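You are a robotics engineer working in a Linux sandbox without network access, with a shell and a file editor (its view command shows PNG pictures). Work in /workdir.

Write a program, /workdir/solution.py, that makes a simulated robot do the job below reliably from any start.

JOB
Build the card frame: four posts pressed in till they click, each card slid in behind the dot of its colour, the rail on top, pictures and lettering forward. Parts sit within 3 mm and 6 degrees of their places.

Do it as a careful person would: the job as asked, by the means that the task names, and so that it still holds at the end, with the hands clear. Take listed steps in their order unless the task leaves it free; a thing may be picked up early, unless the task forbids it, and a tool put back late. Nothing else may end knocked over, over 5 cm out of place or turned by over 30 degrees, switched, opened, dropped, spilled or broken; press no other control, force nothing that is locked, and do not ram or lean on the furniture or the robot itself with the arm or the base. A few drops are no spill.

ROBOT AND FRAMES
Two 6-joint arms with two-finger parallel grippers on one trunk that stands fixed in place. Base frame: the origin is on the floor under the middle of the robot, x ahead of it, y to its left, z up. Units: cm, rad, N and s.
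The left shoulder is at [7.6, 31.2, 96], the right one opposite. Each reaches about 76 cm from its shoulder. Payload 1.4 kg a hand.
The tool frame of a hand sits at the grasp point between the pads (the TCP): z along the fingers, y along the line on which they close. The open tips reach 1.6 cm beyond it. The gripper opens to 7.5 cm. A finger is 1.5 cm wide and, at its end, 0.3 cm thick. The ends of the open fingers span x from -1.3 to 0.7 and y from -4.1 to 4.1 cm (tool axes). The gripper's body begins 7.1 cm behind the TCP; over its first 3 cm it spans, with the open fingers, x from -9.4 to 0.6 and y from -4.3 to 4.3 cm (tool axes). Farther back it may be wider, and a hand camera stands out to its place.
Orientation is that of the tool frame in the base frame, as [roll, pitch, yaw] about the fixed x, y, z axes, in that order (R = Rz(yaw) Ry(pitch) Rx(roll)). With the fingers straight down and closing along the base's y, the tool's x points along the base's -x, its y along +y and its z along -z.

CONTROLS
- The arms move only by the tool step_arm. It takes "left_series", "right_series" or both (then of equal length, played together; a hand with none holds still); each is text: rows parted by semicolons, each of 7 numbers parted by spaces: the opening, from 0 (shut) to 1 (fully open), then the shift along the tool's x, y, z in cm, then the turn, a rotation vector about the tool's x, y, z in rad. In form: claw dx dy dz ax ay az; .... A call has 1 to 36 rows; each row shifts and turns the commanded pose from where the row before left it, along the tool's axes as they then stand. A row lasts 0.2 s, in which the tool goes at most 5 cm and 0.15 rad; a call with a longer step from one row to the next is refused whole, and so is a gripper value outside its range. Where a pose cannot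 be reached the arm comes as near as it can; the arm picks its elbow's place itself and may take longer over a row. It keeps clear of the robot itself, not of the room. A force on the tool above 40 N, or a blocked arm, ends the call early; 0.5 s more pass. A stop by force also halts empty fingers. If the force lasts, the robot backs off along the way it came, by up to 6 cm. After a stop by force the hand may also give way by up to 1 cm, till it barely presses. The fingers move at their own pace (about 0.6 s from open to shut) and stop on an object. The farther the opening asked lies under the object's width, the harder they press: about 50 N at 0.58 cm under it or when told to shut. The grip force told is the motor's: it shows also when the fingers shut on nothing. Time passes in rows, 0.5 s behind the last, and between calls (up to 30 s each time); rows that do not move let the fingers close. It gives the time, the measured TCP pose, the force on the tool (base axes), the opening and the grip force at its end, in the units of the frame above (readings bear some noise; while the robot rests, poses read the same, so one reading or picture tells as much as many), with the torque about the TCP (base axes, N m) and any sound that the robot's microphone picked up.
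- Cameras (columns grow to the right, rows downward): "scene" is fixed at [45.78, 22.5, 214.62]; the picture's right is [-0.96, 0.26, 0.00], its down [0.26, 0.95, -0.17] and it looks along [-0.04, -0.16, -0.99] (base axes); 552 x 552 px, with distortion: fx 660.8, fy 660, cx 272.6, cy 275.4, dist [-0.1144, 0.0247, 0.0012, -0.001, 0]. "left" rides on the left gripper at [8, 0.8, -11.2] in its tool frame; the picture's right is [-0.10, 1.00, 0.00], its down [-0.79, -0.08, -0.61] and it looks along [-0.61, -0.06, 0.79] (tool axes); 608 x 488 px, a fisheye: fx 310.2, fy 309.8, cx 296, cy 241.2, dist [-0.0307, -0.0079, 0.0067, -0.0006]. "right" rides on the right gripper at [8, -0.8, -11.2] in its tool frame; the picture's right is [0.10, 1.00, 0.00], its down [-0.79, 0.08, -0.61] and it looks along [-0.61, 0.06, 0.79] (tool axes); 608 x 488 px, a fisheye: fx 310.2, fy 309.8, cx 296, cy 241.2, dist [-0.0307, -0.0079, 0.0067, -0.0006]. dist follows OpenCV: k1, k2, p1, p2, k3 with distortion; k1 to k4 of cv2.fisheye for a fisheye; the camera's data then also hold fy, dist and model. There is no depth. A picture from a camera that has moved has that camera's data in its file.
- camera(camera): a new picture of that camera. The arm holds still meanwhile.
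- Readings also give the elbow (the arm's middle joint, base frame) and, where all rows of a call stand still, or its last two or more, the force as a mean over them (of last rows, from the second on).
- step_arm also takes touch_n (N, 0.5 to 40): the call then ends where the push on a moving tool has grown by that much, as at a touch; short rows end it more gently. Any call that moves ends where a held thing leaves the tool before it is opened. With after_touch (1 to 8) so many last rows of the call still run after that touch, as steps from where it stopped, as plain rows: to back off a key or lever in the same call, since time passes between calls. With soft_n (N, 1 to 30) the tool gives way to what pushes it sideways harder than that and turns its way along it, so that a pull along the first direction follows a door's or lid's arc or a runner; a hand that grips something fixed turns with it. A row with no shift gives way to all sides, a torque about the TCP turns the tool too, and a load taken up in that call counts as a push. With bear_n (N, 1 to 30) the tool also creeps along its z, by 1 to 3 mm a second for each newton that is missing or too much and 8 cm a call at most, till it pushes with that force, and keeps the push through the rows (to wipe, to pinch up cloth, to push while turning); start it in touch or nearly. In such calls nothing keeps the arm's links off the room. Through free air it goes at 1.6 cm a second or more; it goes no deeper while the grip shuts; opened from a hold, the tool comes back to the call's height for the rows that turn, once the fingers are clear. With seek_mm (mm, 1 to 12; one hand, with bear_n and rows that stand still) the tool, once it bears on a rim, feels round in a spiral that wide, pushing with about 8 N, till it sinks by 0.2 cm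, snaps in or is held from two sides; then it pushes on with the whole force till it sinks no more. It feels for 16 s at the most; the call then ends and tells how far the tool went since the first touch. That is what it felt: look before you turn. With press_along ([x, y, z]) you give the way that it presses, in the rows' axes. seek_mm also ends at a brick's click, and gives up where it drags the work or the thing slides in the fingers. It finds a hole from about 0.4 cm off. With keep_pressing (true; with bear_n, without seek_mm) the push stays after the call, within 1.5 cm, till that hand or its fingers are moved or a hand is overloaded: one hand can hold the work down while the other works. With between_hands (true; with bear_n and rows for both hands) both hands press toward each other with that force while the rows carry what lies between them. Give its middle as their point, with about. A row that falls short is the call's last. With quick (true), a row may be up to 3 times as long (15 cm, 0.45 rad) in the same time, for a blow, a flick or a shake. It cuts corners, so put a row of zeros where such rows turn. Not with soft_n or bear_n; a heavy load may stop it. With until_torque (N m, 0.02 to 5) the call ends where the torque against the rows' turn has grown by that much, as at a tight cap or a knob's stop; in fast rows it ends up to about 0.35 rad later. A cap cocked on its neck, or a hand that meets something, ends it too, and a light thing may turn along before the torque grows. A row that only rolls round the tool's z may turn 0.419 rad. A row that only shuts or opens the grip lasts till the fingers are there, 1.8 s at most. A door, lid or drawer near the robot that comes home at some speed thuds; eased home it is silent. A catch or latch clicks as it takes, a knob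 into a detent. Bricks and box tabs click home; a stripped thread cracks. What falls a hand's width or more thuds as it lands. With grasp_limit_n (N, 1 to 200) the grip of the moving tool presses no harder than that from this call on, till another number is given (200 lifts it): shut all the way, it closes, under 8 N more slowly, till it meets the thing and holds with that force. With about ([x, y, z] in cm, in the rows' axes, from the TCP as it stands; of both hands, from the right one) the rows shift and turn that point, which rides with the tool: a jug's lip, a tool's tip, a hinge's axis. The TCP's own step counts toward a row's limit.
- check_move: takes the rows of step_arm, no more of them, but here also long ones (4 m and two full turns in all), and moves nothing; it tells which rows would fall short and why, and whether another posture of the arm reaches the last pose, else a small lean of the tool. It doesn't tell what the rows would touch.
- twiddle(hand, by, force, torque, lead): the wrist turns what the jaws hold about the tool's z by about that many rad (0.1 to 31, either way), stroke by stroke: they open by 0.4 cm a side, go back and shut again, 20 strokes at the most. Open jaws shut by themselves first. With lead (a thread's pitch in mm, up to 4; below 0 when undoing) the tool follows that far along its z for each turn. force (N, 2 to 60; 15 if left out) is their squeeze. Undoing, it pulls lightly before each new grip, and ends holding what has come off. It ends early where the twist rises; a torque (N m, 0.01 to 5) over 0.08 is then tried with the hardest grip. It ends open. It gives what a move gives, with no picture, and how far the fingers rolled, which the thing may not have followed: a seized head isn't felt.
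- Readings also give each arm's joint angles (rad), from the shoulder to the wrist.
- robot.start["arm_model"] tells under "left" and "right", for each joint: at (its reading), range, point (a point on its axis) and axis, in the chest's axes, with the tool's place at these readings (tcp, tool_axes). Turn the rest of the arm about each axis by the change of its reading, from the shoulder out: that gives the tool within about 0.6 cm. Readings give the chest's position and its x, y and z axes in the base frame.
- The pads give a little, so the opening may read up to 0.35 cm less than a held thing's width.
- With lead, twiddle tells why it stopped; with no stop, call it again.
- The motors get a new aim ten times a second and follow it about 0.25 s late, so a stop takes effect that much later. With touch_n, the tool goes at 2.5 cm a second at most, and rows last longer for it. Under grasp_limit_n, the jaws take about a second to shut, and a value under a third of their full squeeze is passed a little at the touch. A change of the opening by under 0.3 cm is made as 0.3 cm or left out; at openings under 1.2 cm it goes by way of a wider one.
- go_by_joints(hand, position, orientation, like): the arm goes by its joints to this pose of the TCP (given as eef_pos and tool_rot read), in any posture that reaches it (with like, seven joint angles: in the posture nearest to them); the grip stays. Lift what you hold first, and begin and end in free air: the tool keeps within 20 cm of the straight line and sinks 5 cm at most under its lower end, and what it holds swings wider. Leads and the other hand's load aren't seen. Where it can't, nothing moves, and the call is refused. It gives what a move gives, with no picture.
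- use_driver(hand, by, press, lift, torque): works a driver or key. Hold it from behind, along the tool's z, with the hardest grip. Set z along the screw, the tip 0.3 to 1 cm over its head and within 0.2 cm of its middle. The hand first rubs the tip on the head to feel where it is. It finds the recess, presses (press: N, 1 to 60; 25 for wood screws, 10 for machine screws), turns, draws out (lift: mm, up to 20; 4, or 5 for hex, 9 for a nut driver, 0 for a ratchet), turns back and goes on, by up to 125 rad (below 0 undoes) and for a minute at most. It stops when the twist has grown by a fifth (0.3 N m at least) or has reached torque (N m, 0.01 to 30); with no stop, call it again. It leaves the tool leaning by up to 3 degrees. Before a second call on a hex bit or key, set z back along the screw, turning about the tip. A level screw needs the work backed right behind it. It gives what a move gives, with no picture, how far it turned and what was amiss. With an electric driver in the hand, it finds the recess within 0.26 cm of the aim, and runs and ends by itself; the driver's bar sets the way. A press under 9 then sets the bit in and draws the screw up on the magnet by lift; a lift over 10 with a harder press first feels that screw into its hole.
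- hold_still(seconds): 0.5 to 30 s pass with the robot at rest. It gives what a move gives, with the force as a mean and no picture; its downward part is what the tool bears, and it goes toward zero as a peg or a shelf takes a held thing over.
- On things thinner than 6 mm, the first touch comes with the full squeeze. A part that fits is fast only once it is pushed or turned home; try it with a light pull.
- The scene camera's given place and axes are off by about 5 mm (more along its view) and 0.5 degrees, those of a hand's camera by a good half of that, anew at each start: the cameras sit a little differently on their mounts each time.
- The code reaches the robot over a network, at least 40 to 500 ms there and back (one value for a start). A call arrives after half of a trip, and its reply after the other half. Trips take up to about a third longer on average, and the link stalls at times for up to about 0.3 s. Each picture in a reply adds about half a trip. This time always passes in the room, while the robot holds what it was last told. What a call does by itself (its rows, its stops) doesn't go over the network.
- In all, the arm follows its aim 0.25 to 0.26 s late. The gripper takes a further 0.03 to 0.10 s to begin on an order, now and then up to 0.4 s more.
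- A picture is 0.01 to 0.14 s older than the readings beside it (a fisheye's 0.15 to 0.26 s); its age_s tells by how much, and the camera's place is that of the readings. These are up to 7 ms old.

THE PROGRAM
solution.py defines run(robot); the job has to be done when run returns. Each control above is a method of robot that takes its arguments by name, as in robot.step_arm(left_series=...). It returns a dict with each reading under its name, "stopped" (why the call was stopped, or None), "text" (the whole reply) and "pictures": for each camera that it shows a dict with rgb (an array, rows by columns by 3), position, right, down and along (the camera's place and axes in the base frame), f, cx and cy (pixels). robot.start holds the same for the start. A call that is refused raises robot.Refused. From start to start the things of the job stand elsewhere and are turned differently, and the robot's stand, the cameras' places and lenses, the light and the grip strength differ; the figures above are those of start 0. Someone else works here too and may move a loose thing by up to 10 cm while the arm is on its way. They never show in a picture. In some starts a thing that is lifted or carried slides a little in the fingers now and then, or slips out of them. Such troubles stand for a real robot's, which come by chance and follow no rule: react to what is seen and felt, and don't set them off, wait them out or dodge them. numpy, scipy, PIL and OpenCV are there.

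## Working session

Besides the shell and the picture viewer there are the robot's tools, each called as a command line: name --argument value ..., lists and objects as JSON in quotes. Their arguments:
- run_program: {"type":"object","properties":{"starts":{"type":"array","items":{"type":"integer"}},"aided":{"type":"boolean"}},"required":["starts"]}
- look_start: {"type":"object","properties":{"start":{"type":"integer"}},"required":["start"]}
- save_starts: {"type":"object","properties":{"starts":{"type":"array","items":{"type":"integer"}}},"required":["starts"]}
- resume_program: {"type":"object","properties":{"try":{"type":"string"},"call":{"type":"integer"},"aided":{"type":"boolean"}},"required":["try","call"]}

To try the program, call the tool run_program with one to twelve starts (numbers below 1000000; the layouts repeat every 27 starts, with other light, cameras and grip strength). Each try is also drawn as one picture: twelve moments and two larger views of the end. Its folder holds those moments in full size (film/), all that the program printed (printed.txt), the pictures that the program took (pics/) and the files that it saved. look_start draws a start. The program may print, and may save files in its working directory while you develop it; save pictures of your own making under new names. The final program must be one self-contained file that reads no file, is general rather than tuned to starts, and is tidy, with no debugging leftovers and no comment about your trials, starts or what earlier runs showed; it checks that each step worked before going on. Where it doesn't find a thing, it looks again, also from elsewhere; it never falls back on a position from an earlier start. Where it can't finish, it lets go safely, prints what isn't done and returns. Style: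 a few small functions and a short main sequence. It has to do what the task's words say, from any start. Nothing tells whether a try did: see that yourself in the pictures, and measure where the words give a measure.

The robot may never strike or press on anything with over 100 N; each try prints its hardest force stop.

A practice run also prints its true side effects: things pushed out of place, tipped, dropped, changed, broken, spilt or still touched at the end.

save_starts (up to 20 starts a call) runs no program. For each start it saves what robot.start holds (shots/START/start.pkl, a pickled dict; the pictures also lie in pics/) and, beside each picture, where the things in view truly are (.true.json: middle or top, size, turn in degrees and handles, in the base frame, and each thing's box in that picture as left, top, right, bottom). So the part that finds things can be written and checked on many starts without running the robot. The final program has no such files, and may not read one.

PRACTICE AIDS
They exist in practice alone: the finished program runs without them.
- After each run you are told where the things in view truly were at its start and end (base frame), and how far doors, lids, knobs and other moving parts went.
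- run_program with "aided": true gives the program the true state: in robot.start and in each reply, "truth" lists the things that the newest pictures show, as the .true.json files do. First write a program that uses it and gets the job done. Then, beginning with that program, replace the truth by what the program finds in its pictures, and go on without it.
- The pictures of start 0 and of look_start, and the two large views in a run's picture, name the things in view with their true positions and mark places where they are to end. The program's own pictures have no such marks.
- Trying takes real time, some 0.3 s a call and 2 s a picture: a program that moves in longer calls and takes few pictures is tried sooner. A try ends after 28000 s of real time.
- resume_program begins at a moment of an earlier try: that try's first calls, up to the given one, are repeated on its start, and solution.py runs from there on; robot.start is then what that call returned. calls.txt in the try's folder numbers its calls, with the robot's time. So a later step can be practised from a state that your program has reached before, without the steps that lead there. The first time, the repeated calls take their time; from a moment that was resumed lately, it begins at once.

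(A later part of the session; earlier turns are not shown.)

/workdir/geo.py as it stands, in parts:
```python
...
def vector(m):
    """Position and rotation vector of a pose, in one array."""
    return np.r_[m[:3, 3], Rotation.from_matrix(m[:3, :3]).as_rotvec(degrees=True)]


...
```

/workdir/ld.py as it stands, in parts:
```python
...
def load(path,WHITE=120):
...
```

```bash
cd /workdir && python3 sm.py 023 | cut -c1-420 | head -120; ls runs/023_start0 | head -5; cat runs/023_start0/log.txt | tail -50
```

```text
runs/023_start0 
  P4.2 l p9: peck 
  ASIDE 
  DRAG base 
  P12.6 l p0: peck 
  DRAG base 
  P-4.2 l p4: peck 
  DRAG base 
  P-12.6 l p20: peck 
  DRAG base 
  R0.0 r p2: peck z-0.11 t414 
  DRAG base 
  G-8.4 r p5: peck z-0.08 t495 
  DRAG base 
  B8.4 r p44: peck z-0.08 t574 
  RAIL0.0 l p2: h.52 h.56 peck h.55 peck z0.00 t638
runs/023_start3 
  P-4.2 l p0: peck 
  P-12.6 l p0: peck 
  P4.2 l p2: peck 
  P12.6 l p9: peck 
  ASIDE 
  DRAG base 
  SETBACK the card is not where it was 
  TRUTH [('base', 39.2, 7.5, 76.1, -85.0, 0), ('card', 57.6, -17.6, 81.1, -91.0, 5), ('card', 51.3, -15.1, 81.1, -91.0, 0), ('card', 45.3, -17.4, 81.1, -91.0, 0), ('rail', 42.1, 57.7, 75.8, 74.0, 0), ('post', 38.8, 11.7, 82.5, -84.0, 0), ('post', 39.6, 3.3, 82.5, -84.0, 0), ('post', 38.0, 20.1, 82.5, -85.0, 0), ('post', 40.3, -5.0, 82.5, -85.0, 0), ('hold', 45.2, 34.7, 76.1, -83.0, 0)] 
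  DRAG base 
  DRAG card 
  SETBACK the card is not where it was 
  TRUTH [('base', 39.8, 7.4, 76.1, -89.0, 0), ('card', 54.9, -20.2, 81.1, -108.0, 0), ('card', 49.9, -16.2, 81.1, -108.0, 0), ('card', 43.4, -16.6, 81.1, -108.0, 0), ('rail', 42.1, 57.7, 75.8, 74.0, 0), ('post', 39.8, 11.6, 82.5, -89.0, 0), ('post', 39.9, 3.2, 82.5, -89.0, 0), ('post', 39.7, 20.0, 82.5, -89.0, 0), ('post', 40.0, -5.2, 82.5, -89.0, 0), ('hold', 45.2, 34.7, 76.1, -83.0, 0)] 
  DRAG base h.77 peck h.79 peck peck 
  G-8.4 l p3: 
  SETBACK the base is not where it was 
  TRUTH [('base', 37.1, 13.0, 76.1, -91.0, 0), ('card', 25.2, 47.5, 99.0, -1.0, 14), ('card', 49.9, -16.2, 81.1, -108.0, 0), ('card', 43.4, -16.6, 81.1, -108.0, 0), ('rail', 42.1, 57.7, 75.8, 74.0, 0), ('post', 37.2, 17.2, 82.5, -91.0, 0), ('post', 37.0, 8.8, 82.5, -91.0, 0), ('post', 37.4, 25.6, 82.5, -92.0, 0), ('post', 36.8, 0.4, 82.5, -91.0, 0), ('hold', 45.2, 34.7, 76.1, -83.0, 0)] h.77 peck h.79 peck h.77 peck 
  G-8.4 l p2: h.79 
  SETBACK the base is not where it was 
  TRUTH [('base', 34.6, 17.8, 76.1, -94.0, 0), ('card', 25.3, 47.3, 99.1, -1.0, 5), ('card', 49.9, -16.2, 81.1, -108.0, 0), ('card', 43.4, -16.6, 81.1, -108.0, 0), ('rail', 42.1, 57.7, 75.8, 74.0, 0), ('post', 34.9, 22.0, 82.5, -93.0, 0), ('post', 34.3, 13.7, 82.5, -93.0, 0), ('post', 35.4, 30.4, 82.5, -94.0, 0), ('post', 33.7, 5.3, 82.5, -94.0, 0), ('hold', 45.6, 36.8, 76.1, -97.0, 0)] h.67 h.62 peck h.61 peck h.63 
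  G-8.4 l p5: h.73 
  SETBACK the base is not where it was 
  TRUTH [('base', 14.6, 42.5, 3.7, 110.0, 103), ('card', 26.2, 47.5, 98.8, -1.0, 6), ('card', 27.6, 12.3, 0.3, -94.0, 90), ('card', 43.4, -16.6, 81.1, -108.0, 0), ('rail', 42.9, 60.8, 75.8, 75.0, 0), ('post', 10.3, 36.4, 2.2, 110.0, 103), ('post', 7.3, 44.3, 2.2, 110.0, 103), ('post', 13.2, 28.5, 2.2, 110.0, 103), ('post', 4.4, 52.1, 2.2, 110.0, 103), ('hold', 45.5, 38.8, 76.1, -110.0, 0)] 
  SETBACK cannot find the base 
  TRUTH [('base', 14.6, 42.5, 3.7, 110.0, 103), ('card', 26.2, 48.0, 98.5, 0.0, 5), ('card', 27.6, 12.3, 0.3, -94.0, 90), ('card', 43.4, -16.6, 81.1, -108.0, 0), ('rail', 42.9, 60.8, 75.8, 75.0, 0), ('post', 10.3, 36.4, 2.2, 110.0, 103), ('post', 13.2, 28.5, 2.2, 110.0, 103), ('hold', 45.5, 38.8, 76.1, -110.0, 0)] 
  SETBACK cannot find the base 
  TRUTH [('base', 14.6, 42.5, 3.7, 110.0, 103), ('card', 26.2, 48.1, 98.6, 0.0, 6), ('card', 27.6, 12.3, 0.3, -94.0, 90), ('card', 43.4, -16.6, 81.1, -108.0, 0), ('rail', 42.9, 60.8, 75.8, 75.0, 0), ('post', 10.3, 36.4, 2.2, 110.0, 103), ('post', 13.2, 28.5, 2.2, 110.0, 103), ('hold', 45.5, 38.8, 76.1, -110.0, 0)] 
  SETBACK cannot find the base peck peck h.79 peck h.74 peck h.67 peck h.68 peck h.66 peck h.71 peck h.73 peck h.78 peck h.77 peck h.77 peck h.76 peck h.73 peck h.78 peck h.80 peck
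runs/023_start5 
  P-4.2 l p7: h.52>.91SLID[ 1.3 0. 1.79 -0.02 0.31 -0.05] 
  SETBACK the left arm was stopped (stopped in row 7 (left hand): the held thing left the tool; the commanded pose is now the measured one) 
  DROP post left [ 50.49 1.03 89.23 9.98 143.07 -3.59] 60.4 
  TRUTH [('base', 52.2, -3.5, 76.1, -98.0, 0), ('card', 50.7, -28.6, 81.1, -83.0, 0), ('card', 44.4, -26.9, 81.1, -83.0, 0), ('card', 38.8, -30.0, 81.1, -83.0, 0), ('rail', 36.8, -3.8, 75.8, -92.0, 0), ('post', 52.7, 0.6, 82.6, -98.0, 0), ('post', 52.0, 27.1, 82.4, -78.0, 0), ('post', 43.3, 19.5, 82.4, -78.0, 0), ('post', 53.1, 21.6, 82.4, -78.0, 0), ('hold', 44.6, -28.1, 76.3, -83.0, 0), ('hold', 47.7, 23.3, 76.1, -
  P-4.2 l p7: h.79 peck h.77 peck h.74 peck h.78 
  SETBACK the base is not where it was 
  TRUTH [('base', 55.6, -3.9, 76.1, -112.0, 0), ('card', 50.7, -28.6, 81.1, -83.0, 0), ('card', 44.4, -26.9, 81.1, -83.0, 0), ('card', 38.8, -30.0, 81.1, -83.0, 0), ('rail', 36.8, -3.8, 75.8, -92.0, 0), ('post', 58.0, -0.4, 82.8, -112.0, 9), ('post', 25.2, 48.3, 99.8, -89.0, 25), ('post', 43.3, 19.5, 82.4, -78.0, 0), ('post', 53.1, 21.6, 82.4, -78.0, 0), ('hold', 44.6, -28.1, 76.3, -83.0, 0), ('hold', 47.7, 23.3, 76.
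  P4.2 l p2: h.72 peck peck peck peck 
  ASIDE 
  SETBACK the left arm was stopped (stopped in row 7 (left hand): the held thing left the tool; the commanded pose is now the measured one) 
  DROP rail left [ 35.74 -3.56 79.55 120.79 118.76 -15.9 ] 252.1 
  TRUTH [('base', 55.6, -3.9, 76.1, -111.0, 0), ('card', 50.7, -28.6, 81.1, -83.0, 0), ('card', 44.4, -26.9, 81.1, -83.0, 0), ('card', 38.8, -30.0, 81.1, -83.0, 0), ('rail', 36.6, -3.4, 75.8, -92.0, 0), ('post', 57.9, -0.3, 82.8, -112.0, 8), ('post', 54.1, -7.8, 82.5, -112.0, 0), ('post', 43.3, 19.5, 82.4, -78.0, 0), ('post', 53.1, 21.6, 82.4, -78.0, 0), ('hold', 44.6, -28.1, 76.3, -83.0, 0), ('hold', 47.7, 23.3, 76.
  ASIDE 
  DRAG base 
  P12.6 r p0: h.75 h.79 peck 
  P-12.6 l p0: h.68 h.68 peck h.67 peck 
  P-4.2 l p0: peck 
  R-0.0 r p1: peck z-0.10 t538 
  B8.4 r p1: h.79 peck z-0.11 t588 
  G-8.4 r p5: peck z-0.11 t639 
  RAIL0.0 l p3: h.57 h.59 peck h.58 peck h.56 peck z0.03 t703
runs/023_start6 
  P-4.2 l p8: peck peck 
  ASIDE 
  DRAG base 
  P-12.6 l p0: peck 
  P4.2 l p2: h.70 peck 
  DRAG base 
  P12.6 l p13: h.74 h.71 peck h.74 peck 
  DRAG base 
  B8.4 r p2: peck peck peck peck peck z-0.04 t414 
  R0.0 r p2: peck z-0.11 t457 
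  G-8.4 r p8: h.74 peck h.73 peck z-0.03 t509 
  RAIL-0.0 l p1: h.78 peck h.80 peck z0.02 t568
runs/023_start7 
  P-4.2 r p1: peck 
  P-12.6 l p0: peck peck 
  P4.2 r p9: peck 
  P12.6 r p18: peck 
  B8.4 r p4: h.79 h.78 peck h.79 peck h.78 peck h.80 peck h.78 peck h.78 peck h.78 peck z-0.03 t307 
  R0.0 r p9: h.77 h.74 peck z-0.14 t352 
  G-8.4 r p13: h.75 peck z-0.13 t399 
  RAIL0.0 r p0: 
  SETBACK the rail is not where it was 
  TRUTH [('base', 41.9, -14.2, 76.1, -81.0, 0), ('card', 40.6, -5.8, 82.3, -81.0, 0), ('card', 41.9, -14.1, 82.3, -81.0, 0), ('card', 43.2, -22.6, 82.3, -80.0, 0), ('rail', 27.8, -1.9, 75.8, -96.0, 0), ('post', 39.9, -1.8, 82.5, -81.0, 0), ('post', 43.9, -26.6, 82.5, -81.0, 0), ('post', 41.2, -10.1, 82.5, -81.0, 0), ('post', 42.5, -18.4, 82.5, -80.0, 0), ('hold', 36.8, -38.7, 76.3, -80.0, 0)] 
  RAIL0.0 r p2: peck z0.01 t459
runs/023_start9 
  P-4.2 l p14: peck 
  ASIDE 
  DRAG base 
  P-12.6 l p0: h.79 h.78 peck peck 
  DRAG base 
  P4.2 l p8: peck 
  DRAG base 
  P12.6 l p21: peck 
  DRAG base 
  DRAG card 
  B8.4 r p3: h.77 peck z-0.07 t443 
  DRAG base 
  R0.0 r p5: h.72 h.74 peck z-0.07 t513 
  DRAG base 
  G-8.4 r p294: 
  SETBACK the card or its place is out of reach 
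  TRUTH [('base', 43.5, -2.7, 76.1, -94.0, 0), ('card', 58.3, -30.5, 81.1, -102.0, 0), ('card', 43.5, -2.8, 82.3, -93.0, 0), ('card', 43.0, -11.0, 82.3, -94.0, 0), ('rail', 48.2, 44.3, 75.8, 68.0, 0), ('post', 44.2, 9.9, 82.5, 86.0, 0), ('post', 42.7, -15.3, 82.5, -94.0, 0), ('post', 43.7, 1.5, 82.5, -93.0, 0), ('post', 43.2, -6.9, 82.5, -93.0, 0), ('hold', 52.6, -28.2, 76.3, -102.0, 0), ('hold', 48.6, 22.0, 76.1, -9
  DRAG base 
  G-8.4 r p296: 
  SETBACK the card or its place is out of reach 
  TRUTH [('base', 43.5, -2.7, 76.1, -93.0, 0), ('card', 58.3, -30.5, 81.1, -102.0, 0), ('card', 43.5, -2.7, 82.3, -93.0, 0), ('card', 43.1, -11.1, 82.3, -93.0, 0), ('rail', 48.2, 44.3, 75.8, 68.0, 0), ('post', 44.2, 9.9, 82.5, 87.0, 0), ('post', 42.8, -15.3, 82.5, -93.0, 0), ('post', 43.7, 1.5, 82.5, -93.0, 0), ('post', 43.3, -6.9, 82.5, -93.0, 0), ('hold', 52.6, -28.2, 76.3, -102.0, 0), ('hold', 48.6, 22.0, 76.1, -9
  DRAG base 
  G-8.4 r p298: 
  SETBACK the card or its place is out of reach 
  TRUTH [('base', 43.6, -2.7, 76.1, -93.0, 0), ('card', 58.3, -30.5, 81.1, -102.0, 0), ('card', 43.6, -2.7, 82.3, -93.0, 0), ('card', 43.2, -11.0, 82.3, -92.0, 0), ('rail', 48.2, 44.3, 75.8, 68.0, 0), ('post', 44.1, 9.9, 82.5, 87.0, 0), ('post', 43.0, -15.3, 82.5, -93.0, 0), ('post', 43.8, 1.5, 82.5, -92.0, 0), ('post', 43.4, -6.9, 82.5, -92.0, 0), ('hold', 52.6, -28.2, 76.3, -102.0, 0), ('hold', 48.6, 22.0, 76.1, -9
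  G-8.4 r p298: 
  SETBACK the card or its place is out of reach 
  TRUTH [('base', 43.6, -2.7, 76.1, -93.0, 0), ('card', 58.3, -30.5, 81.1, -102.0, 0), ('card', 43.6, -2.7, 82.3, -93.0, 0), ('card', 43.2, -11.0, 82.3, -92.0, 0), ('rail', 48.2, 44.3, 75.8, 68.0, 0), ('post', 44.1, 9.9, 82.5, 87.0, 0), ('post', 43.0, -15.3, 82.5, -93.0, 0), ('post', 43.8, 1.5, 82.5, -92.0, 0), ('post', 43.4, -6.9, 82.5, -92.0, 0), ('hold', 52.6, -28.2, 76.3, -102.0, 0), ('hold', 48.6, 22.0, 76.1, -9
001.jpg
001.pkl
002.jpg
002.pkl
003.jpg
grasp off [ 0.04 -0.01  0.1  -0.15 -0.1   0.01]
look 78 r t550 0.82 699 base 0.97 68 s0.85 card 0.75 93 s0.73 jump [-0.02 -0.27 -0.04 -0.07  0.17  0.09]
look 79 l t552 0.89 1125 base 0.93 135 s0.88 card 0.92 98 s0.92 jump [-0.09  0.11  0.01 -0.17 -0.34 -0.04]
in hand [  0.03  -0.     9.03  -0.03 155.56   0.03]
hover [0. 0.] [-0.02 -0.   12.25 -0.02  0.   12.25]
sunk [-0.04  0.09 10.85 -0.04  0.09 10.85] [3.1 2.  1. ]
sunk [0.   0.   9.78 0.   0.01 9.78] [3.  2.1 0.6]
look 80 r t561 0.82 654 base 0.97 70 s0.87 card 0.71 78 s0.69 jump [-0.16  0.02 -0.13 -0.12  0.03 -0.29]
look 81 l t552 0.87 1053 base 0.93 135 s0.86 card 0.85 87 s0.85 jump [-0.04 -0.   -0.01 -0.01 -0.03 -0.33]
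seen [0.02 0.02 9.06 0.02 0.03 9.11] [  0.11   0.     9.59   0.01 156.16   0.05]
press 3 [-0.02 -0.09  0.01  0.16 -0.09  0.03] [-1.7 -2.3  0.1]
press 7 [-0.17 -0.14 -0.3  -0.25  0.16  0.05] [-2.6 -2.8  4. ]
look 82 r t574 0.80 644 card 0.75 54 s0.74 jump [-0.03  0.06  0.02 -0.03 -0.11  0.04]
look 83 l t552 0.87 990 card 0.88 22 s0.89 jump [ 0.04  0.02  0.    0.04  0.03 -0.01]
placed [ 0.   -0.02 -0.08  0.11  0.06 -0.01]
KEEP state_574.pkl
KEEP state_574.pkl
TASK the rail 0.0 left 1.7477095988908644 [   0.      0.      2.   -177.27    0.     31.26] t 552.7
look 84 l t585 0.83 206 rail 0.83 206 s0.84 jump [-1.08 -0.07  0.12 -0.84  2.11  0.4 ]
look 85 l t589 0.77 158 rail 0.77 158 s0.79 jump [-0.29  0.08  0.05  0.15 -0.09  0.51]
miss [-0.05 -0.14  0.   -0.16  0.2  -0.34]
miss [ 0.03 -0.04 -0.08  0.01 -0.03 -0.03]
width 2.34
look 86 l t594 0.71 141 jump [ 0.12 -0.28 -0.02 -0.11 -0.06 -0.38]
grasp off [ 0.31  0.02 -0.02 -0.01  0.17  0.25]
hold 0.52 0.55 26
look 87 l t606 0.63 309 base 0.96 63 s0.96 rail 0.49 120 s0.47 jump [ 0.06 -0.03  0.01 -0.16 -0.31  0.42]
look 88 r t608 0.80 980 base 0.93 132 s0.83 rail 0.62 146 s0.62 jump [-0.01 -0.28 -0.01  0.22 -0.03  0.17]
in hand [   0.25   -0.01    1.87 -177.15    0.2    31.31]
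hover [0. 0.] [-0.01  0.1   1.61 -0.01  0.05  1.62]
sunk [-0.11 -0.02  1.27 -0.11  0.02  1.2 ] [ 1.4 -2.2  8.2]
hold 0.56 0.59 26
look 89 l t617 0.62 316 base 0.95 67 s0.95 rail 0.48 119 s0.45 jump [-0.26 -0.14 -0.06  0.12  0.05 -0.23]
look 90 r t608 0.80 838 base 0.93 132 s0.83 rail 0.67 166 s0.68 jump [-0.03 -0.01 -0.03  0.01 -0.08 -0.02]
seen [-0.21  0.31  1.18 -0.21  0.23  1.17] [   0.26   -0.01    1.88 -177.11    0.14   31.32]
hover [-0.  0.] [-0.02  0.13  1.41 -0.02  0.1   1.48]
hover [-0.  0.] [ 0.05 -0.01  1.59  0.05 -0.05  1.71]
sunk [ 0.01 -0.    0.64  0.01 -0.04  0.82] [0.2 0.9 0.5]
hold 0.55 0.58 26
look 91 l t626 0.60 302 base 0.94 61 s0.94 rail 0.45 117 s0.43 jump [ 0.02 -0.04 -0.03 -0.11  0.06 -0.05]
look 92 r t608 0.80 834 base 0.93 132 s0.83 rail 0.67 166 s0.67 jump [ 0.01 -0.03 -0.    0.01  0.02 -0.  ]
seen [ 0.01 -0.02  0.62  0.01 -0.08  0.79] [   0.25   -0.01    1.87 -177.08    0.14   31.43]
press 5 [-0.11 -0.06 -0.05  0.09  0.1  -0.02] [-0.8  1.1  1.4]
press 12 [-0.09 -0.02 -0.12  0.14  0.31 -0.09] [-0.4 -1.4  8. ]
press 20 [-0.18  0.03 -0.24  0.26  0.58 -0.12] [-0.4  0.7 17.6]
look 93 l t638 0.66 341 rail 0.55 141 s0.52 jump [ 0.08  0.17 -0.06  0.17 -0.    0.29]
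look 94 r t608 0.81 863 rail 0.65 181 s0.65 jump [ 0.    0.    0.04 -0.02  0.05 -0.01]
placed [-0.01 -0.01  0.    0.11  0.02  0.2 ]
look 95 l t645 0.80 990 post 0.92 57 s0.93 post 0.87 72 s0.88 post 0.89 72 s0.89 post 0.87 103 s0.88 card 0.94 19 s0.95 card 0.96 20 s0.96 card 0.92 21 s0.94 rail 0.52 197 s0.55 jump [-0.17 -0.17  0.02 -0.04 -0.02 -0.07]
look 96 r t651 0.79 1057 post 0.87 107 s0.87 post 0.88 64 s0.89 post 0.85 72 s0.86 post 0.89 59 s0.89 card 0.95 21 s0.96 card 0.92 21 s0.93 card 0.95 20 s0.96 rail 0.45 176 s0.45 jump [ 0.06 -0.02 -0.07  0.01 -0.02  0.4 ]
```

```bash
cd /workdir && grep -n "ASIDE" -A 22 runs/023_start0/log.txt | cut -c1-220; python3 -c "
import cv2,numpy as np
d='runs/023_start0/'
ims=[cv2.resize(cv2.imread(d+'%03d.jpg'%n),None,fx=.6,fy=.6,interpolation=cv2.INTER_AREA) for n in (84,86,87,88)]
cv2.imwrite('v/a.png',np.vstack([np.hstack(ims[:2]),np.hstack(ims[2:])]))"
```

```text
39:ASIDE [ 50.74  45.    75.     0.     0.   -76.69] 0.0 [  0.   0.   2.   0. 165.   0.]
40-look 13 l t90 0.79 390 rail 0.69 157 s0.66 jump [ 0.05  0.17 -0.16  0.57  0.38 -0.04]
41-look 14 l t92 0.72 349 rail 0.56 158 s0.51 jump [ 0.03  0.07 -0.01 -0.07 -0.15  0.04]
42-miss [ 0.12 -0.04  0.04  0.12 -0.39  0.01]
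43-miss [-0.04 -0.01 -0.14  0.04  0.1   0.  ]
44-width 2.32
45-look 15 l t98 0.75 306 jump [ 0.01 -0.04 -0.04 -0.08  0.05 -0.19]
46-grasp off [-0.    0.01  0.18  0.28 -0.03 -0.04]
47-look 16 l t107 0.89 174 rail 0.90 140 s0.90 jump [ 0.08  0.05  0.09 -0.14 -0.19  0.59]
48-down [ 50.9   45.04  74.97   0.03   0.08 -76.65] [-0.3 -0.2  3.6]
49-look 17 l t116 0.93 200 rail 0.95 156 s0.95 jump [ 0.02 -0.11 -0.18 -0.14 -0.6  -0.21]
50-shift base 338.0963623542655 41.003696166471485 [-13.5  -1.5  -8. ] 41.003696166471485 [-13.5  -1.5  -8. ]
51-DRAG base [53.59 -1.79 75.    0.    0.   95.86] [40.09 -3.29 75.    0.    0.   87.86] 8.546865782497601 left [  0.     0.2    4.5  110.4  110.4  -29.58]
52-look 18 l t123 0.93 571 post 0.96 96 s0.97 jump [-0.1  -0.05 -0.08  0.2  -0.18 -0.06]
53-look 19 l t128 0.90 519 post 0.91 85 s0.92 jump [0.04 0.06 0.03 0.04 0.05 0.15]
54-miss [ 0.13 -0.12  0.6  -0.38 -0.53  0.2 ]
55-miss [ 0.08 -0.05  0.04 -0.21 -0.24 -0.15]
56-width 1.64
57-lag [-1.44 -1.23  0.74  2.96 -4.14 -1.95] [ 5.5 -0.7 -1.1] [ 2.44  0.62  0.39 -0.31 -4.95  4.97]
58-dragged [41.1 -3.  75.  -0.  -0.  89.9]
59-look 20 l t147 0.91 1104 base 0.93 268 s0.94 jump [ 0.09  0.27 -0.21  0.09 -0.11  0.3 ]
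60-stands [41.5  -2.62 75.   -0.   -0.   91.15]
61-KEEP state_147.pkl
```

View /workdir/v/a.png

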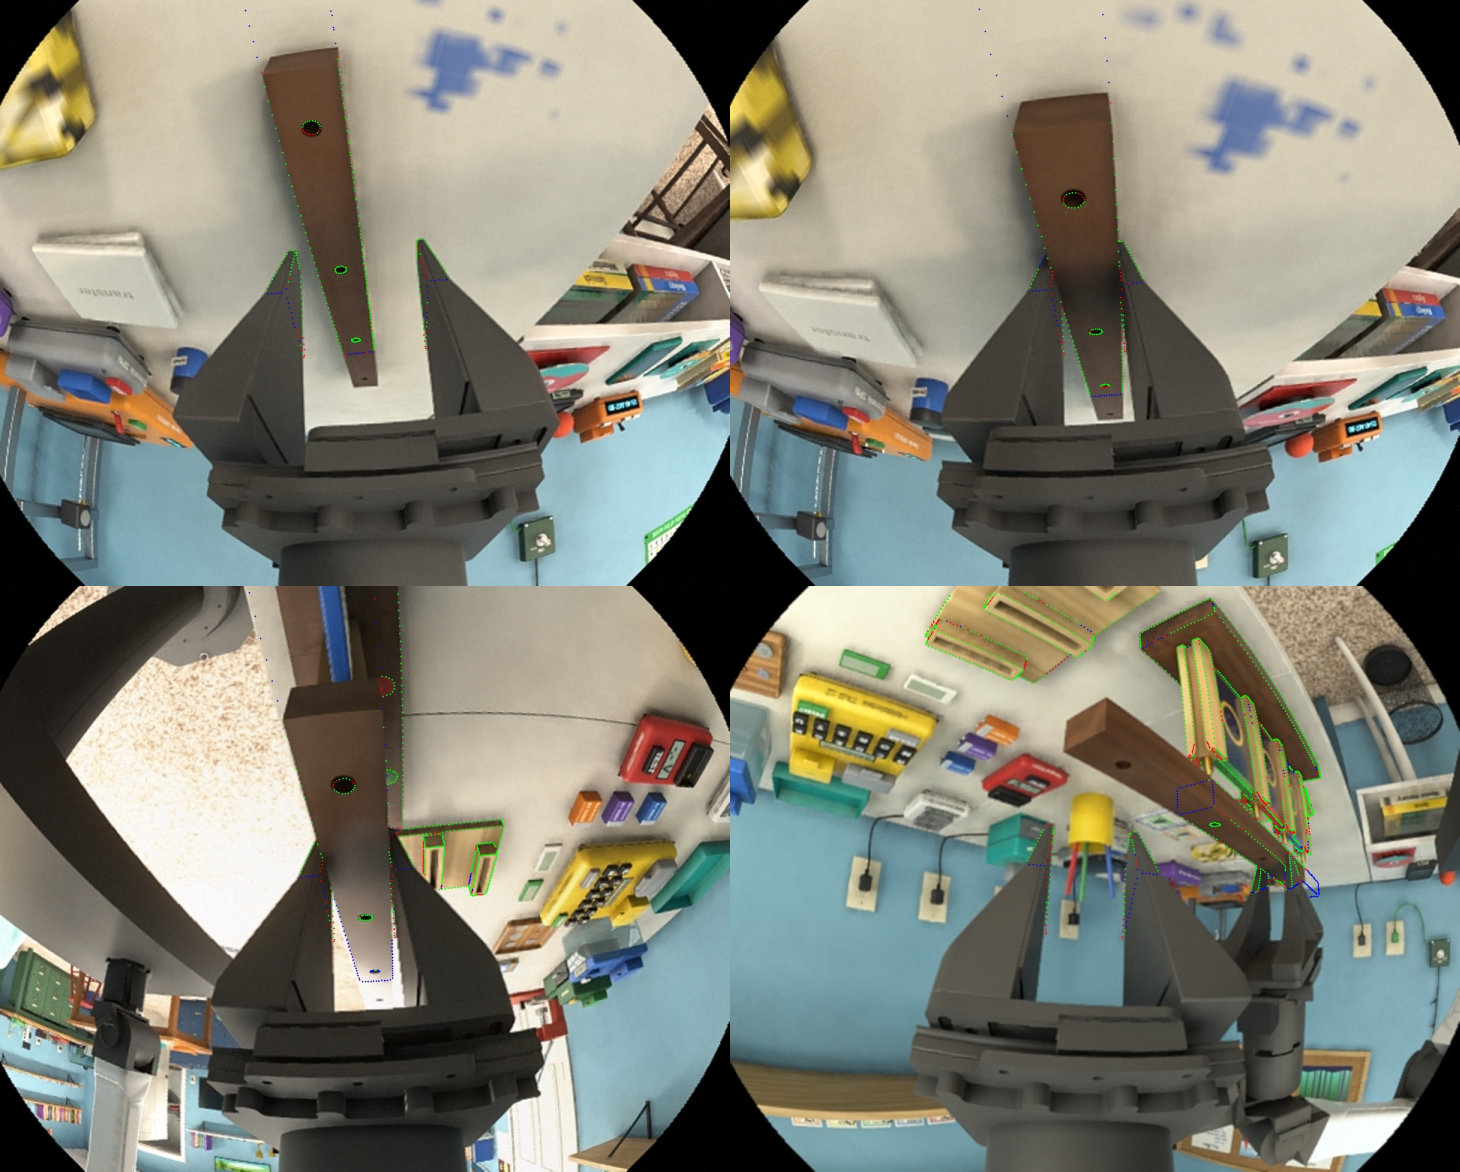

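```bash
cd /workdir && cat ld.py st.py; python3 -c "
import pickle,numpy as np
from geo import *
for n in (17,20,60,83,84,85,86):
    d=pickle.load(open('runs/023_start0/%03d.pkl'%n,'rb'))
    print(n,[vector(w) for nm,w,p in d['things'] if nm=='rail'], d['hand'] is not None and vector(d['hand']))
"; ls runs/023_start0 | grep -v -E '^[0-9]{3}\.(jpg|pkl)'; cat runs/023_start0/printed.txt | head
```

```text
import pickle,sys
from job import *
import geo
def load(path,WHITE=120):
    d=pickle.load(open(path,'rb'))
    class B: pass
    b=B()
    b.base,b.rail=make_base(),make_rail()
    b.post_holder = make_holder("post holder", (5, 7.5, 0.8), POST_SEATS, (1.35, 1.55, 2.2))
    b.card_holder = make_holder("card holder", (5.8, 7.8, 1), CARD_SEATS, (4.3, 1, 2.6))
    b.posts = [make_post(b.post_holder, seat) for seat in POST_SEATS]
    b.cards = [make_card(b.card_holder, seat) for seat in CARD_SEATS]
    b.things = [b.base, b.rail, b.post_holder, b.card_holder] + b.posts + b.cards
    b.hand=make_hand(); b.fingers=[make_finger(b.hand,s) for s in (-1,1)]
    b.scene=list(b.things)
    if d['hand'] is not None:
        b.hand.world=d['hand']
        for f,s in zip(b.fingers,(-1,1)): f.local=pose((0,s*d['width']/2,0))
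        b.scene+= [b.hand]+b.fingers
    by={t.name:t for t in b.things[:4]}; by['hand']=b.hand; by[None]=None
    for t,(n,w,p) in zip(b.things,d['things']):
        t.parent=by[p]; t.world=w
    b.camera=Thing('camera',b.hand if d['hand'] is not None else None,np.eye(4),(0.3,)*6); b.camera.world=d['cam']
    b.view=View(d['pic'],b.camera,d.get('white',WHITE)); b.d=d
    b.load=b.things[d['load']] if d.get('load') is not None else None
    return b
def draw(b,name,o=None):
    o=o or Outline(b.view,b.scene,3)
    view,k=o.view,2
    im = cv2.resize(np.ascontiguousarray(np.asarray(view.data['rgb'])[:, :, :3]), None, fx=k, fy=k, interpolation=cv2.INTER_CUBIC)
    j = (o.weight * np.exp(-o.offset ** 2 / 8)).argmax(1); n = np.arange(len(j))
    for p, d, w in zip((view.pixels(o.point) + .5) * k - .5, o.offset[n, j], o.weight[n, j]):
        cv2.circle(im, (int(p[0] * 16), int(p[1] * 16)), 16, (0, 0, 255) if w < .12 else (0, 255, 0) if abs(d) < .8 else (255, 0, 0), -1, shift=4)
    cv2.imwrite(name, im[:, :, ::-1])
import pickle,sys,numpy as np
import solution as S
from solution import *
S.log=print
class U(pickle.Unpickler):
    def persistent_load(self,k): return getattr(S,k)
    def find_class(self,m,n): return getattr(S,n) if hasattr(S,n) and 'numpy' not in m else super().find_class(m,n)
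def state(p): return U(open(p,'rb')).load()
17 [array([ 50.91,  45.14,  75.  ,   0.  ,   0.  , -76.73])] [ 51.94  45.2   78.9  103.15 129.81  -9.82]
20 [array([ 50.9 ,  44.74,  75.  ,   0.  ,   0.  , -76.98])] [ 41.04   1.29  89.61   0.45 149.15   0.29]
60 [array([ 51.03,  44.84,  75.  ,   0.  ,   0.  , -76.91])] [  40.76  -16.37   91.08 -116.65  115.31   20.37]
83 [array([ 51.05,  44.79,  75.  ,   0.  ,   0.  , -77.04])] [ 40.09  21.89  96.41  25.17 137.57  -9.81]
84 [array([ 51.04,  44.79,  75.  ,   0.  ,   0.  , -77.04])] [  50.12   44.76   80.31 -131.17  104.94   25.03]
85 [array([ 51.04,  44.8 ,  75.  ,   0.  ,   0.  , -77.04])] [  50.62   44.78   77.69 -130.05  103.24   23.36]
86 [array([ 51.04,  44.81,  75.  ,   0.  ,   0.  , -77.04])] [  51.08   44.51   76.91 -129.79  103.78   22.78]
calls.txt
film
film.png
log.txt
pics
printed.txt
solution.py
state_147.pkl
state_185.pkl
state_21.pkl
state_214.pkl
state_252.pkl
state_284.pkl
state_332.pkl
state_362.pkl
state_414.pkl
state_441.pkl
state_495.pkl
state_523.pkl
state_574.pkl
state_72.pkl
```

```bash
cd /workdir && grep -n "DRAG" -B3 -A 28 runs/023_start3/log.txt | cut -c1-200 | sed -n 1,95p
```

```text
106-down [40.44 57.67 75.06  0.02 -0.15 74.61] [-0.8 -0.6  3.6]
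107-look 38 l t267 0.93 157 rail 0.93 157 s0.93 jump [-0.02 -0.01 -0.24 -0.39 -0.03 -0.01]
108-shift base 575.7469499714399 181.2503387486132 [-12.   0.   8.] 181.2503387486132 [-12.   0.   8.]
109:DRAG base [ 48.87   6.69  75.    -0.    -0.   -95.16] [ 36.87   6.69  75.     0.     0.   -87.16] 0.625 left [  -0.     -0.2     4.5  -116.4   116.4    20.53]
110-look 39 l t273 0.88 896 post 0.96 96 s0.96 jump [-0.12 -0.01 -0.21  0.18  0.17  0.03]
111-look 40 l t279 0.87 779 post 0.97 76 s0.97 jump [ 0.16  0.28  0.08  0.06 -0.16  0.28]
112-miss [ 0.25 -0.12  0.28 -0.14 -0.91  0.12]
113-miss [ 0.07 -0.23  0.35 -0.47 -0.19  0.05]
114-miss [ 0.1  -0.08  0.35 -0.11 -0.39 -0.04]
115-width 1.62
116-lag [-0.88 -0.8   0.68  6.18 -3.59 -0.65] [ 6.7 -0.9 -1. ] [ 3.15  0.12  0.43 -0.07 -7.16  2.82]
117-dragged [ 37.81   6.89  75.    -0.     0.   -85.12]
118-look 41 l t302 0.89 1092 base 0.95 205 s0.90 jump [-0.04  0.11 -0.02  0.05 -0.08  0.23]
119-stands [ 37.95   7.21  75.    -0.     0.   -84.44]
120-shift card holder 205.0049740633224 205.0049740633224 [0. 0. 0.] 205.0049740633224 [0. 0. 0.]
121-RELAY 28.151937704074587 0.625
122-look 42 r t311 0.77 711 card 0.46 56 s0.48 jump [ 0.15  0.08 -0.09  0.06 -0.21  0.25]
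123-look 43 r t317 0.73 710 card 0.16 53 s0.19 jump [-0.4   0.14 -0.07 -0.01  0.4  -0.34]
124-SETBACK the card is not where it was
125-KEEP state_317.pkl
126-TRUTH [('base', 39.2, 7.5, 76.1, -85.0, 0), ('card', 57.6, -17.6, 81.1, -91.0, 5), ('card', 51.3, -15.1, 81.1, -91.0, 0), ('card', 45.3, -17.4, 81.1, -91.0, 0), ('rail', 42.1, 57.7, 75.8, 74.0, 0)
127-find card [0.68 1.07 0.78 0.82 0.27 0.32 0.31 0.32 0.82 0.86]
128-look 44 None t0 0.90 1746
129-KEEP state_325.pkl
130-shift base 286.7709030786716 266.8745275006225 [ 0.  -1.5 -8. ] 266.8745275006225 [ 0.  -1.5 -8. ]
131:DRAG base [ 37.76   7.38  75.    -0.     0.   -84.7 ] [ 37.76   5.88  75.    -0.     0.   -92.7 ] 0.625 left [  -0.     -0.2     4.5  -116.4   116.4    20.53]
132-look 45 l t331 0.89 1211 post 0.97 194 s0.97 jump [-0.16  0.13  0.1  -0.16 -0.09 -0.43]
133-look 46 l t336 0.88 1019 post 0.97 155 s0.97 jump [-0.07  0.04  0.    0.22  0.08 -0.21]
134-miss [-0.01  0.06 -0.02  0.09  0.47 -0.06]
135-miss [ 0.19 -0.09  0.39 -0.11 -0.59 -0.19]
136-miss [-0.08 -0.05  0.32 -0.26 -0.21 -0.05]
137-width 1.62
138-lag [-0.97  2.15 -0.04 -2.26 -1.41 -2.43] [-5.1  8.4  6.5] [0.1  1.02 0.04 1.16 0.31 3.44]
139-dragged [ 38.35   7.22  75.     0.     0.   -89.9 ]
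140-look 47 l t356 0.87 1076 base 0.95 205 s0.89 jump [-0.    0.15 -0.06 -0.01 -0.09  0.14]
141-stands [ 38.44   7.28  75.     0.     0.   -89.23]
142-shift card holder 295.164897144059 241.14022096387225 [ -3.  -1. -18.] 241.14022096387225 [ -3.  -1. -18.]
143:DRAG card holder [ 49.86 -16.53  75.    -0.    -0.   -90.97] [  46.86  -17.53   75.     -0.     -0.   -108.97] 0.0 right [   0.3    -0.      8.2  -178.46    0.     23.49]
144-look 48 r t365 0.82 735 card 0.80 99 s0.79 jump [-0.32  0.01  0.07 -0.01  0.08 -0.38]
145-look 49 r t368 0.77 491 card 0.74 90 s0.72 jump [ 0.06 -0.15  0.02  0.09  0.   -0.1 ]
146-miss [ 0.29 -0.11 -0.29 -0.11  0.44  0.39]
147-miss [-0.01  0.01  0.    0.12  0.15  0.08]
148-width 0.6
149-lag [ 0.34 -0.89  0.79  1.26  0.72 -1.36] [ 4.2  1.2 -1.4] [ 1.07 -0.05  0.3  -0.39 -2.49  0.73]
150-dragged [  48.35  -17.74   75.      0.     -0.   -108.5 ]
151-look 50 r t386 0.79 654 card holder 0.89 147 s0.75 jump [-0.11  0.12 -0.1   0.18 -0.02  0.19]
152-stands [  48.12  -17.59   75.      0.     -0.   -107.85]
153-RELAY 8.885002038018035 1.3183667960628014
154-look 51 r t389 0.66 1038 card 0.20 129 s0.21 jump [-0.29 -0.08 -0.15 -0.01  0.22 -0.32]
155-look 52 r t393 0.64 837 card 0.13 103 s0.14 jump [ 0.08 -0.11  0.02  0.05 -0.21 -0.  ]
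156-SETBACK the card is not where it was
157-KEEP state_393.pkl
158-TRUTH [('base', 39.8, 7.4, 76.1, -89.0, 0), ('card', 54.9, -20.2, 81.1, -108.0, 0), ('card', 49.9, -16.2, 81.1, -108.0, 0), ('card', 43.4, -16.6, 81.1, -108.0, 0), ('rail', 42.1, 57.7, 75.8, 74.0,
159-find card [0.68 1.07 0.77 0.81 0.28 0.33 0.31 0.33 0.85 0.89]
160-look 53 None t0 0.91 1607
161-KEEP state_400.pkl
162-shift base 202.53323832113063 182.11334532240969 [-1.5  0.   0. ] 182.11334532240969 [-1.5  0.   0. ]
163:DRAG base [ 38.38   7.23  75.     0.     0.   -89.19] [ 36.88   7.23  75.     0.     0.   -89.19] 0.625 left [ -0.2   0.    4.5   0.  160.    0. ]
164-look 54 l t406 0.74 495 post 0.79 106 s0.80 jump [-0.17  0.17 -0.01 -0.14 -0.4  -0.18]
165-look 55 l t411 0.79 210 post 0.80 73 s0.81 jump [-0.04  0.12  0.02 -0.23 -0.09  0.13]
166-miss [ 0.07  0.02 -0.    0.27  0.1   0.1 ]
167-miss [ 0.12 -0.03  0.36 -0.01 -0.19 -0.03]
168-miss [ 0.11 -0.06  0.33 -0.41 -0.2   0.09]
169-width 1.91
170-lag [-0.2   0.96  2.1   0.16  0.62  0.6 ] [ 3.6  0.2 10.4] [ 1.16 -0.16  0.2  -0.4  -2.52 -0.29]
171-dragged [ 38.32   7.07  75.     0.    -0.   -89.35]
172-look 56 l t430 0.76 485 base 0.74 190 s0.75 jump [-0.14 -0.2  -0.03  0.11  0.13  0.09]
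173-stands [ 38.38   7.17  75.     0.    -0.   -89.55]
174-RELAY 6.795764310023654 1.3816699640486383
175-look 57 r t438 0.84 976 card 0.81 99 s0.80 jump [ 0.28 -0.1   0.3   0.18 -0.68  0.01]
176-look 58 r t443 0.83 754 card 0.84 113 s0.83 jump [-0.29  0.21 -0.23 -0.12  0.34  0.08]
177-miss [-0.01  0.13  0.25 -0.34 -0.43  0.04]
178-miss [-0.04  0.01 -0.16  0.01  0.28  0.23]
179-width 0.6
180-look 59 r t450 0.82 783 jump [-0.01 -0.09 -0.01 -0.05 -0.06  0.1 ]
181-grasp off [ 0.16 -0.01  0.14 -0.29 -0.18 -0.17]
182-hold 0.77 0.80 6
183-look 60 r t457 0.83 519 base 0.97 101 s0.93 card 0.72 100 s0.71 jump [ 0.07 -0.05  0.13 -0.03 -0.18 -0.27]
184-look 61 l t459 0.82 1071 base 0.83 195 s0.82 card 0.80 78 s0.81 jump [-0.27  0.42 -0.05 -0.04 -0.1   0.03]
185-in hand [  0.39  -0.01   7.97 175.9    0.17 -37.88]
186-hover [0. 0.] [ 0.09 -0.11 12.    0.09 -0.12 12.01]
187-hover [0. 0.] [ 0.06  0.01 12.1   0.06 -0.01 12.11]
188-sunk [-0.06  0.08 11.11 -0.06  0.06 11.1 ] [2.7 2.8 0.2]
189-sunk [-0.07  0.05 10.73 -0.07  0.04 10.66] [3.2 1.6 5.3]
190-look 62 r t473 0.84 505 base 0.94 109 s0.93 card 0.73 90 s0.72 jump [-0.03 -0.13 -0.28 -0.41  0.12 -0.09]
191-look 63 l t459 0.82 995 base 0.82 195 s0.82 card 0.84 81 s0.84 jump [ 0.   -0.05  0.01  0.05  0.04  0.  ]
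```

```bash
cd /workdir && python3 -c "
import json,glob
for s in range(27):
    f=glob.glob('shots/%d/**/*scene*.true.json'%s,recursive=True)[0]
    d=json.load(open(f)); d=d if isinstance(d,list) else d.get('things',d)
    print(s,[(t['centre'][:2],t['yaw'],t['tilt']) for t in d if t['name']=='prize card'],[(t['centre'][:2],t['yaw']) for t in d if t['name']=='frame base'])
" | cut -c1-200; python3 -c "
import cv2,numpy as np
d='runs/023_start3/'
ims=[cv2.resize(cv2.imread(d+'%03d.jpg'%n),None,fx=.6,fy=.6,interpolation=cv2.INTER_AREA) for n in (3,41,42,43,51,52)]
cv2.imwrite('v/a.png',np.vstack([np.hstack(ims[:2]),np.hstack(ims[2:4]),np.hstack(ims[4:])]))"
```

```text
0 [([52.3, -27.3], -87.0, 0), ([46.2, -25.2], -87.0, 0), ([40.3, -27.9], -87.0, 0)] [([52.6, -1.5], 96.0)]
1 [([52.1, -22.2], -93.0, 0), ([46.2, -19.5], -93.0, 0), ([40.1, -21.7], -93.0, 0)] [([44.0, 6.1], -95.0)]
2 [([46.2, -21.9], -103.0, 0), ([41.0, -18.2], -103.0, 0), ([34.6, -19.2], -103.0, 0)] [([46.5, 6.4], -87.0)]
3 [([56.9, -17.6], -93.0, 0), ([51.0, -14.8], -93.0, 0), ([44.9, -16.8], -93.0, 0)] [([50.0, 7.1], -95.0)]
4 [([49.1, -33.3], -103.0, 0), ([43.8, -29.6], -103.0, 0), ([37.5, -30.5], -103.0, 0)] [([46.3, -3.1], -91.0)]
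5 [([50.7, -28.6], -83.0, 0), ([44.4, -26.9], -83.0, 0), ([38.8, -30.0], -83.0, 0)] [([52.2, -3.5], -98.0)]
6 [([53.8, -32.7], -97.0, 0), ([48.2, -29.6], -97.0, 0), ([41.9, -31.3], -97.0, 0)] [([52.5, -2.4], -93.0)]
7 [([42.9, -38.9], -80.0, 0), ([36.6, -37.6], -80.0, 0), ([31.1, -41.0], -80.0, 0)] [([41.9, -14.2], -81.0)]
8 [([50.4, -25.5], -101.0, 0), ([45.0, -22.0], -101.0, 0), ([38.6, -23.1], -101.0, 0)] [([45.5, 1.0], -92.0)]
9 [([60.1, -27.5], -85.0, 0), ([53.9, -25.6], -85.0, 0), ([48.1, -28.5], -85.0, 0)] [([56.4, -2.5], -85.0)]
10 [([46.8, -20.4], -82.0, 0), ([40.5, -18.8], -82.0, 0), ([34.9, -22.0], -82.0, 0)] [([47.6, 8.6], -92.0)]
11 [([48.0, -41.2], -96.0, 0), ([42.2, -38.2], -96.0, 0), ([36.0, -39.9], -96.0, 0)] [([49.0, -14.8], -93.0)]
12 [([53.5, -25.6], -86.0, 0), ([47.3, -23.5], -86.0, 0), ([41.5, -26.3], -86.0, 0)] [([50.8, 0.5], 96.0)]
13 [([49.5, -39.4], -97.0, 0), ([43.9, -36.2], -97.0, 0), ([37.7, -37.8], -97.0, 0)] [([47.6, -8.4], -91.0)]
14 [([53.3, -27.3], -87.0, 0), ([47.2, -25.1], -87.0, 0), ([41.3, -27.8], -87.0, 0)] [([52.5, 1.1], -103.0)]
15 [([52.9, -28.9], -65.0, 0), ([46.5, -29.3], -65.0, 0), ([42.0, -34.0], -65.0, 0)] [([52.7, -3.9], -80.0)]
16 [([55.8, -26.4], -86.0, 0), ([49.7, -24.4], -86.0, 0), ([43.8, -27.2], -86.0, 0)] [([51.9, 2.5], 104.0)]
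17 [([48.0, -34.5], -88.0, 0), ([42.0, -32.3], -88.0, 0), ([36.0, -34.9], -88.0, 0)] [([49.3, -9.8], -90.0)]
18 [([50.7, -27.4], -94.0, 0), ([44.9, -24.7], -94.0, 0), ([38.7, -26.7], -94.0, 0)] [([44.9, 0.8], -96.0)]
19 [([54.6, -31.4], -89.0, 0), ([48.5, -29.1], -89.0, 0), ([42.6, -31.6], -89.0, 0)] [([51.3, -4.3], -91.0)]
20 [([48.4, -33.3], -74.0, 0), ([42.0, -32.6], -74.0, 0), ([36.8, -36.5], -74.0, 0)] [([47.3, -8.9], 73.0)]
21 [([45.2, -41.0], -103.0, 0), ([39.9, -37.3], -103.0, 0), ([33.5, -38.3], -103.0, 0)] [([40.9, -13.8], -94.0)]
22 [([49.7, -32.1], -83.0, 0), ([43.4, -30.5], -83.0, 0), ([37.7, -33.6], -83.0, 0)] [([49.0, -2.7], -92.0)]
23 [([57.5, -26.3], -93.0, 0), ([51.6, -23.5], -93.0, 0), ([45.5, -25.6], -93.0, 0)] [([58.9, 1.7], -102.0)]
24 [([45.9, -40.6], -93.0, 0), ([40.0, -37.9], -93.0, 0), ([33.9, -40.0], -93.0, 0)] [([42.9, -13.5], -102.0)]
25 [([51.7, -31.5], -79.0, 0), ([45.3, -30.3], -79.0, 0), ([39.9, -33.8], -79.0, 0)] [([52.3, -1.4], 104.0)]
26 [([54.9, -36.5], -81.0, 0), ([48.6, -35.2], -81.0, 0), ([43.1, -38.5], -81.0, 0)] [([53.3, -9.5], -75.0)]
```

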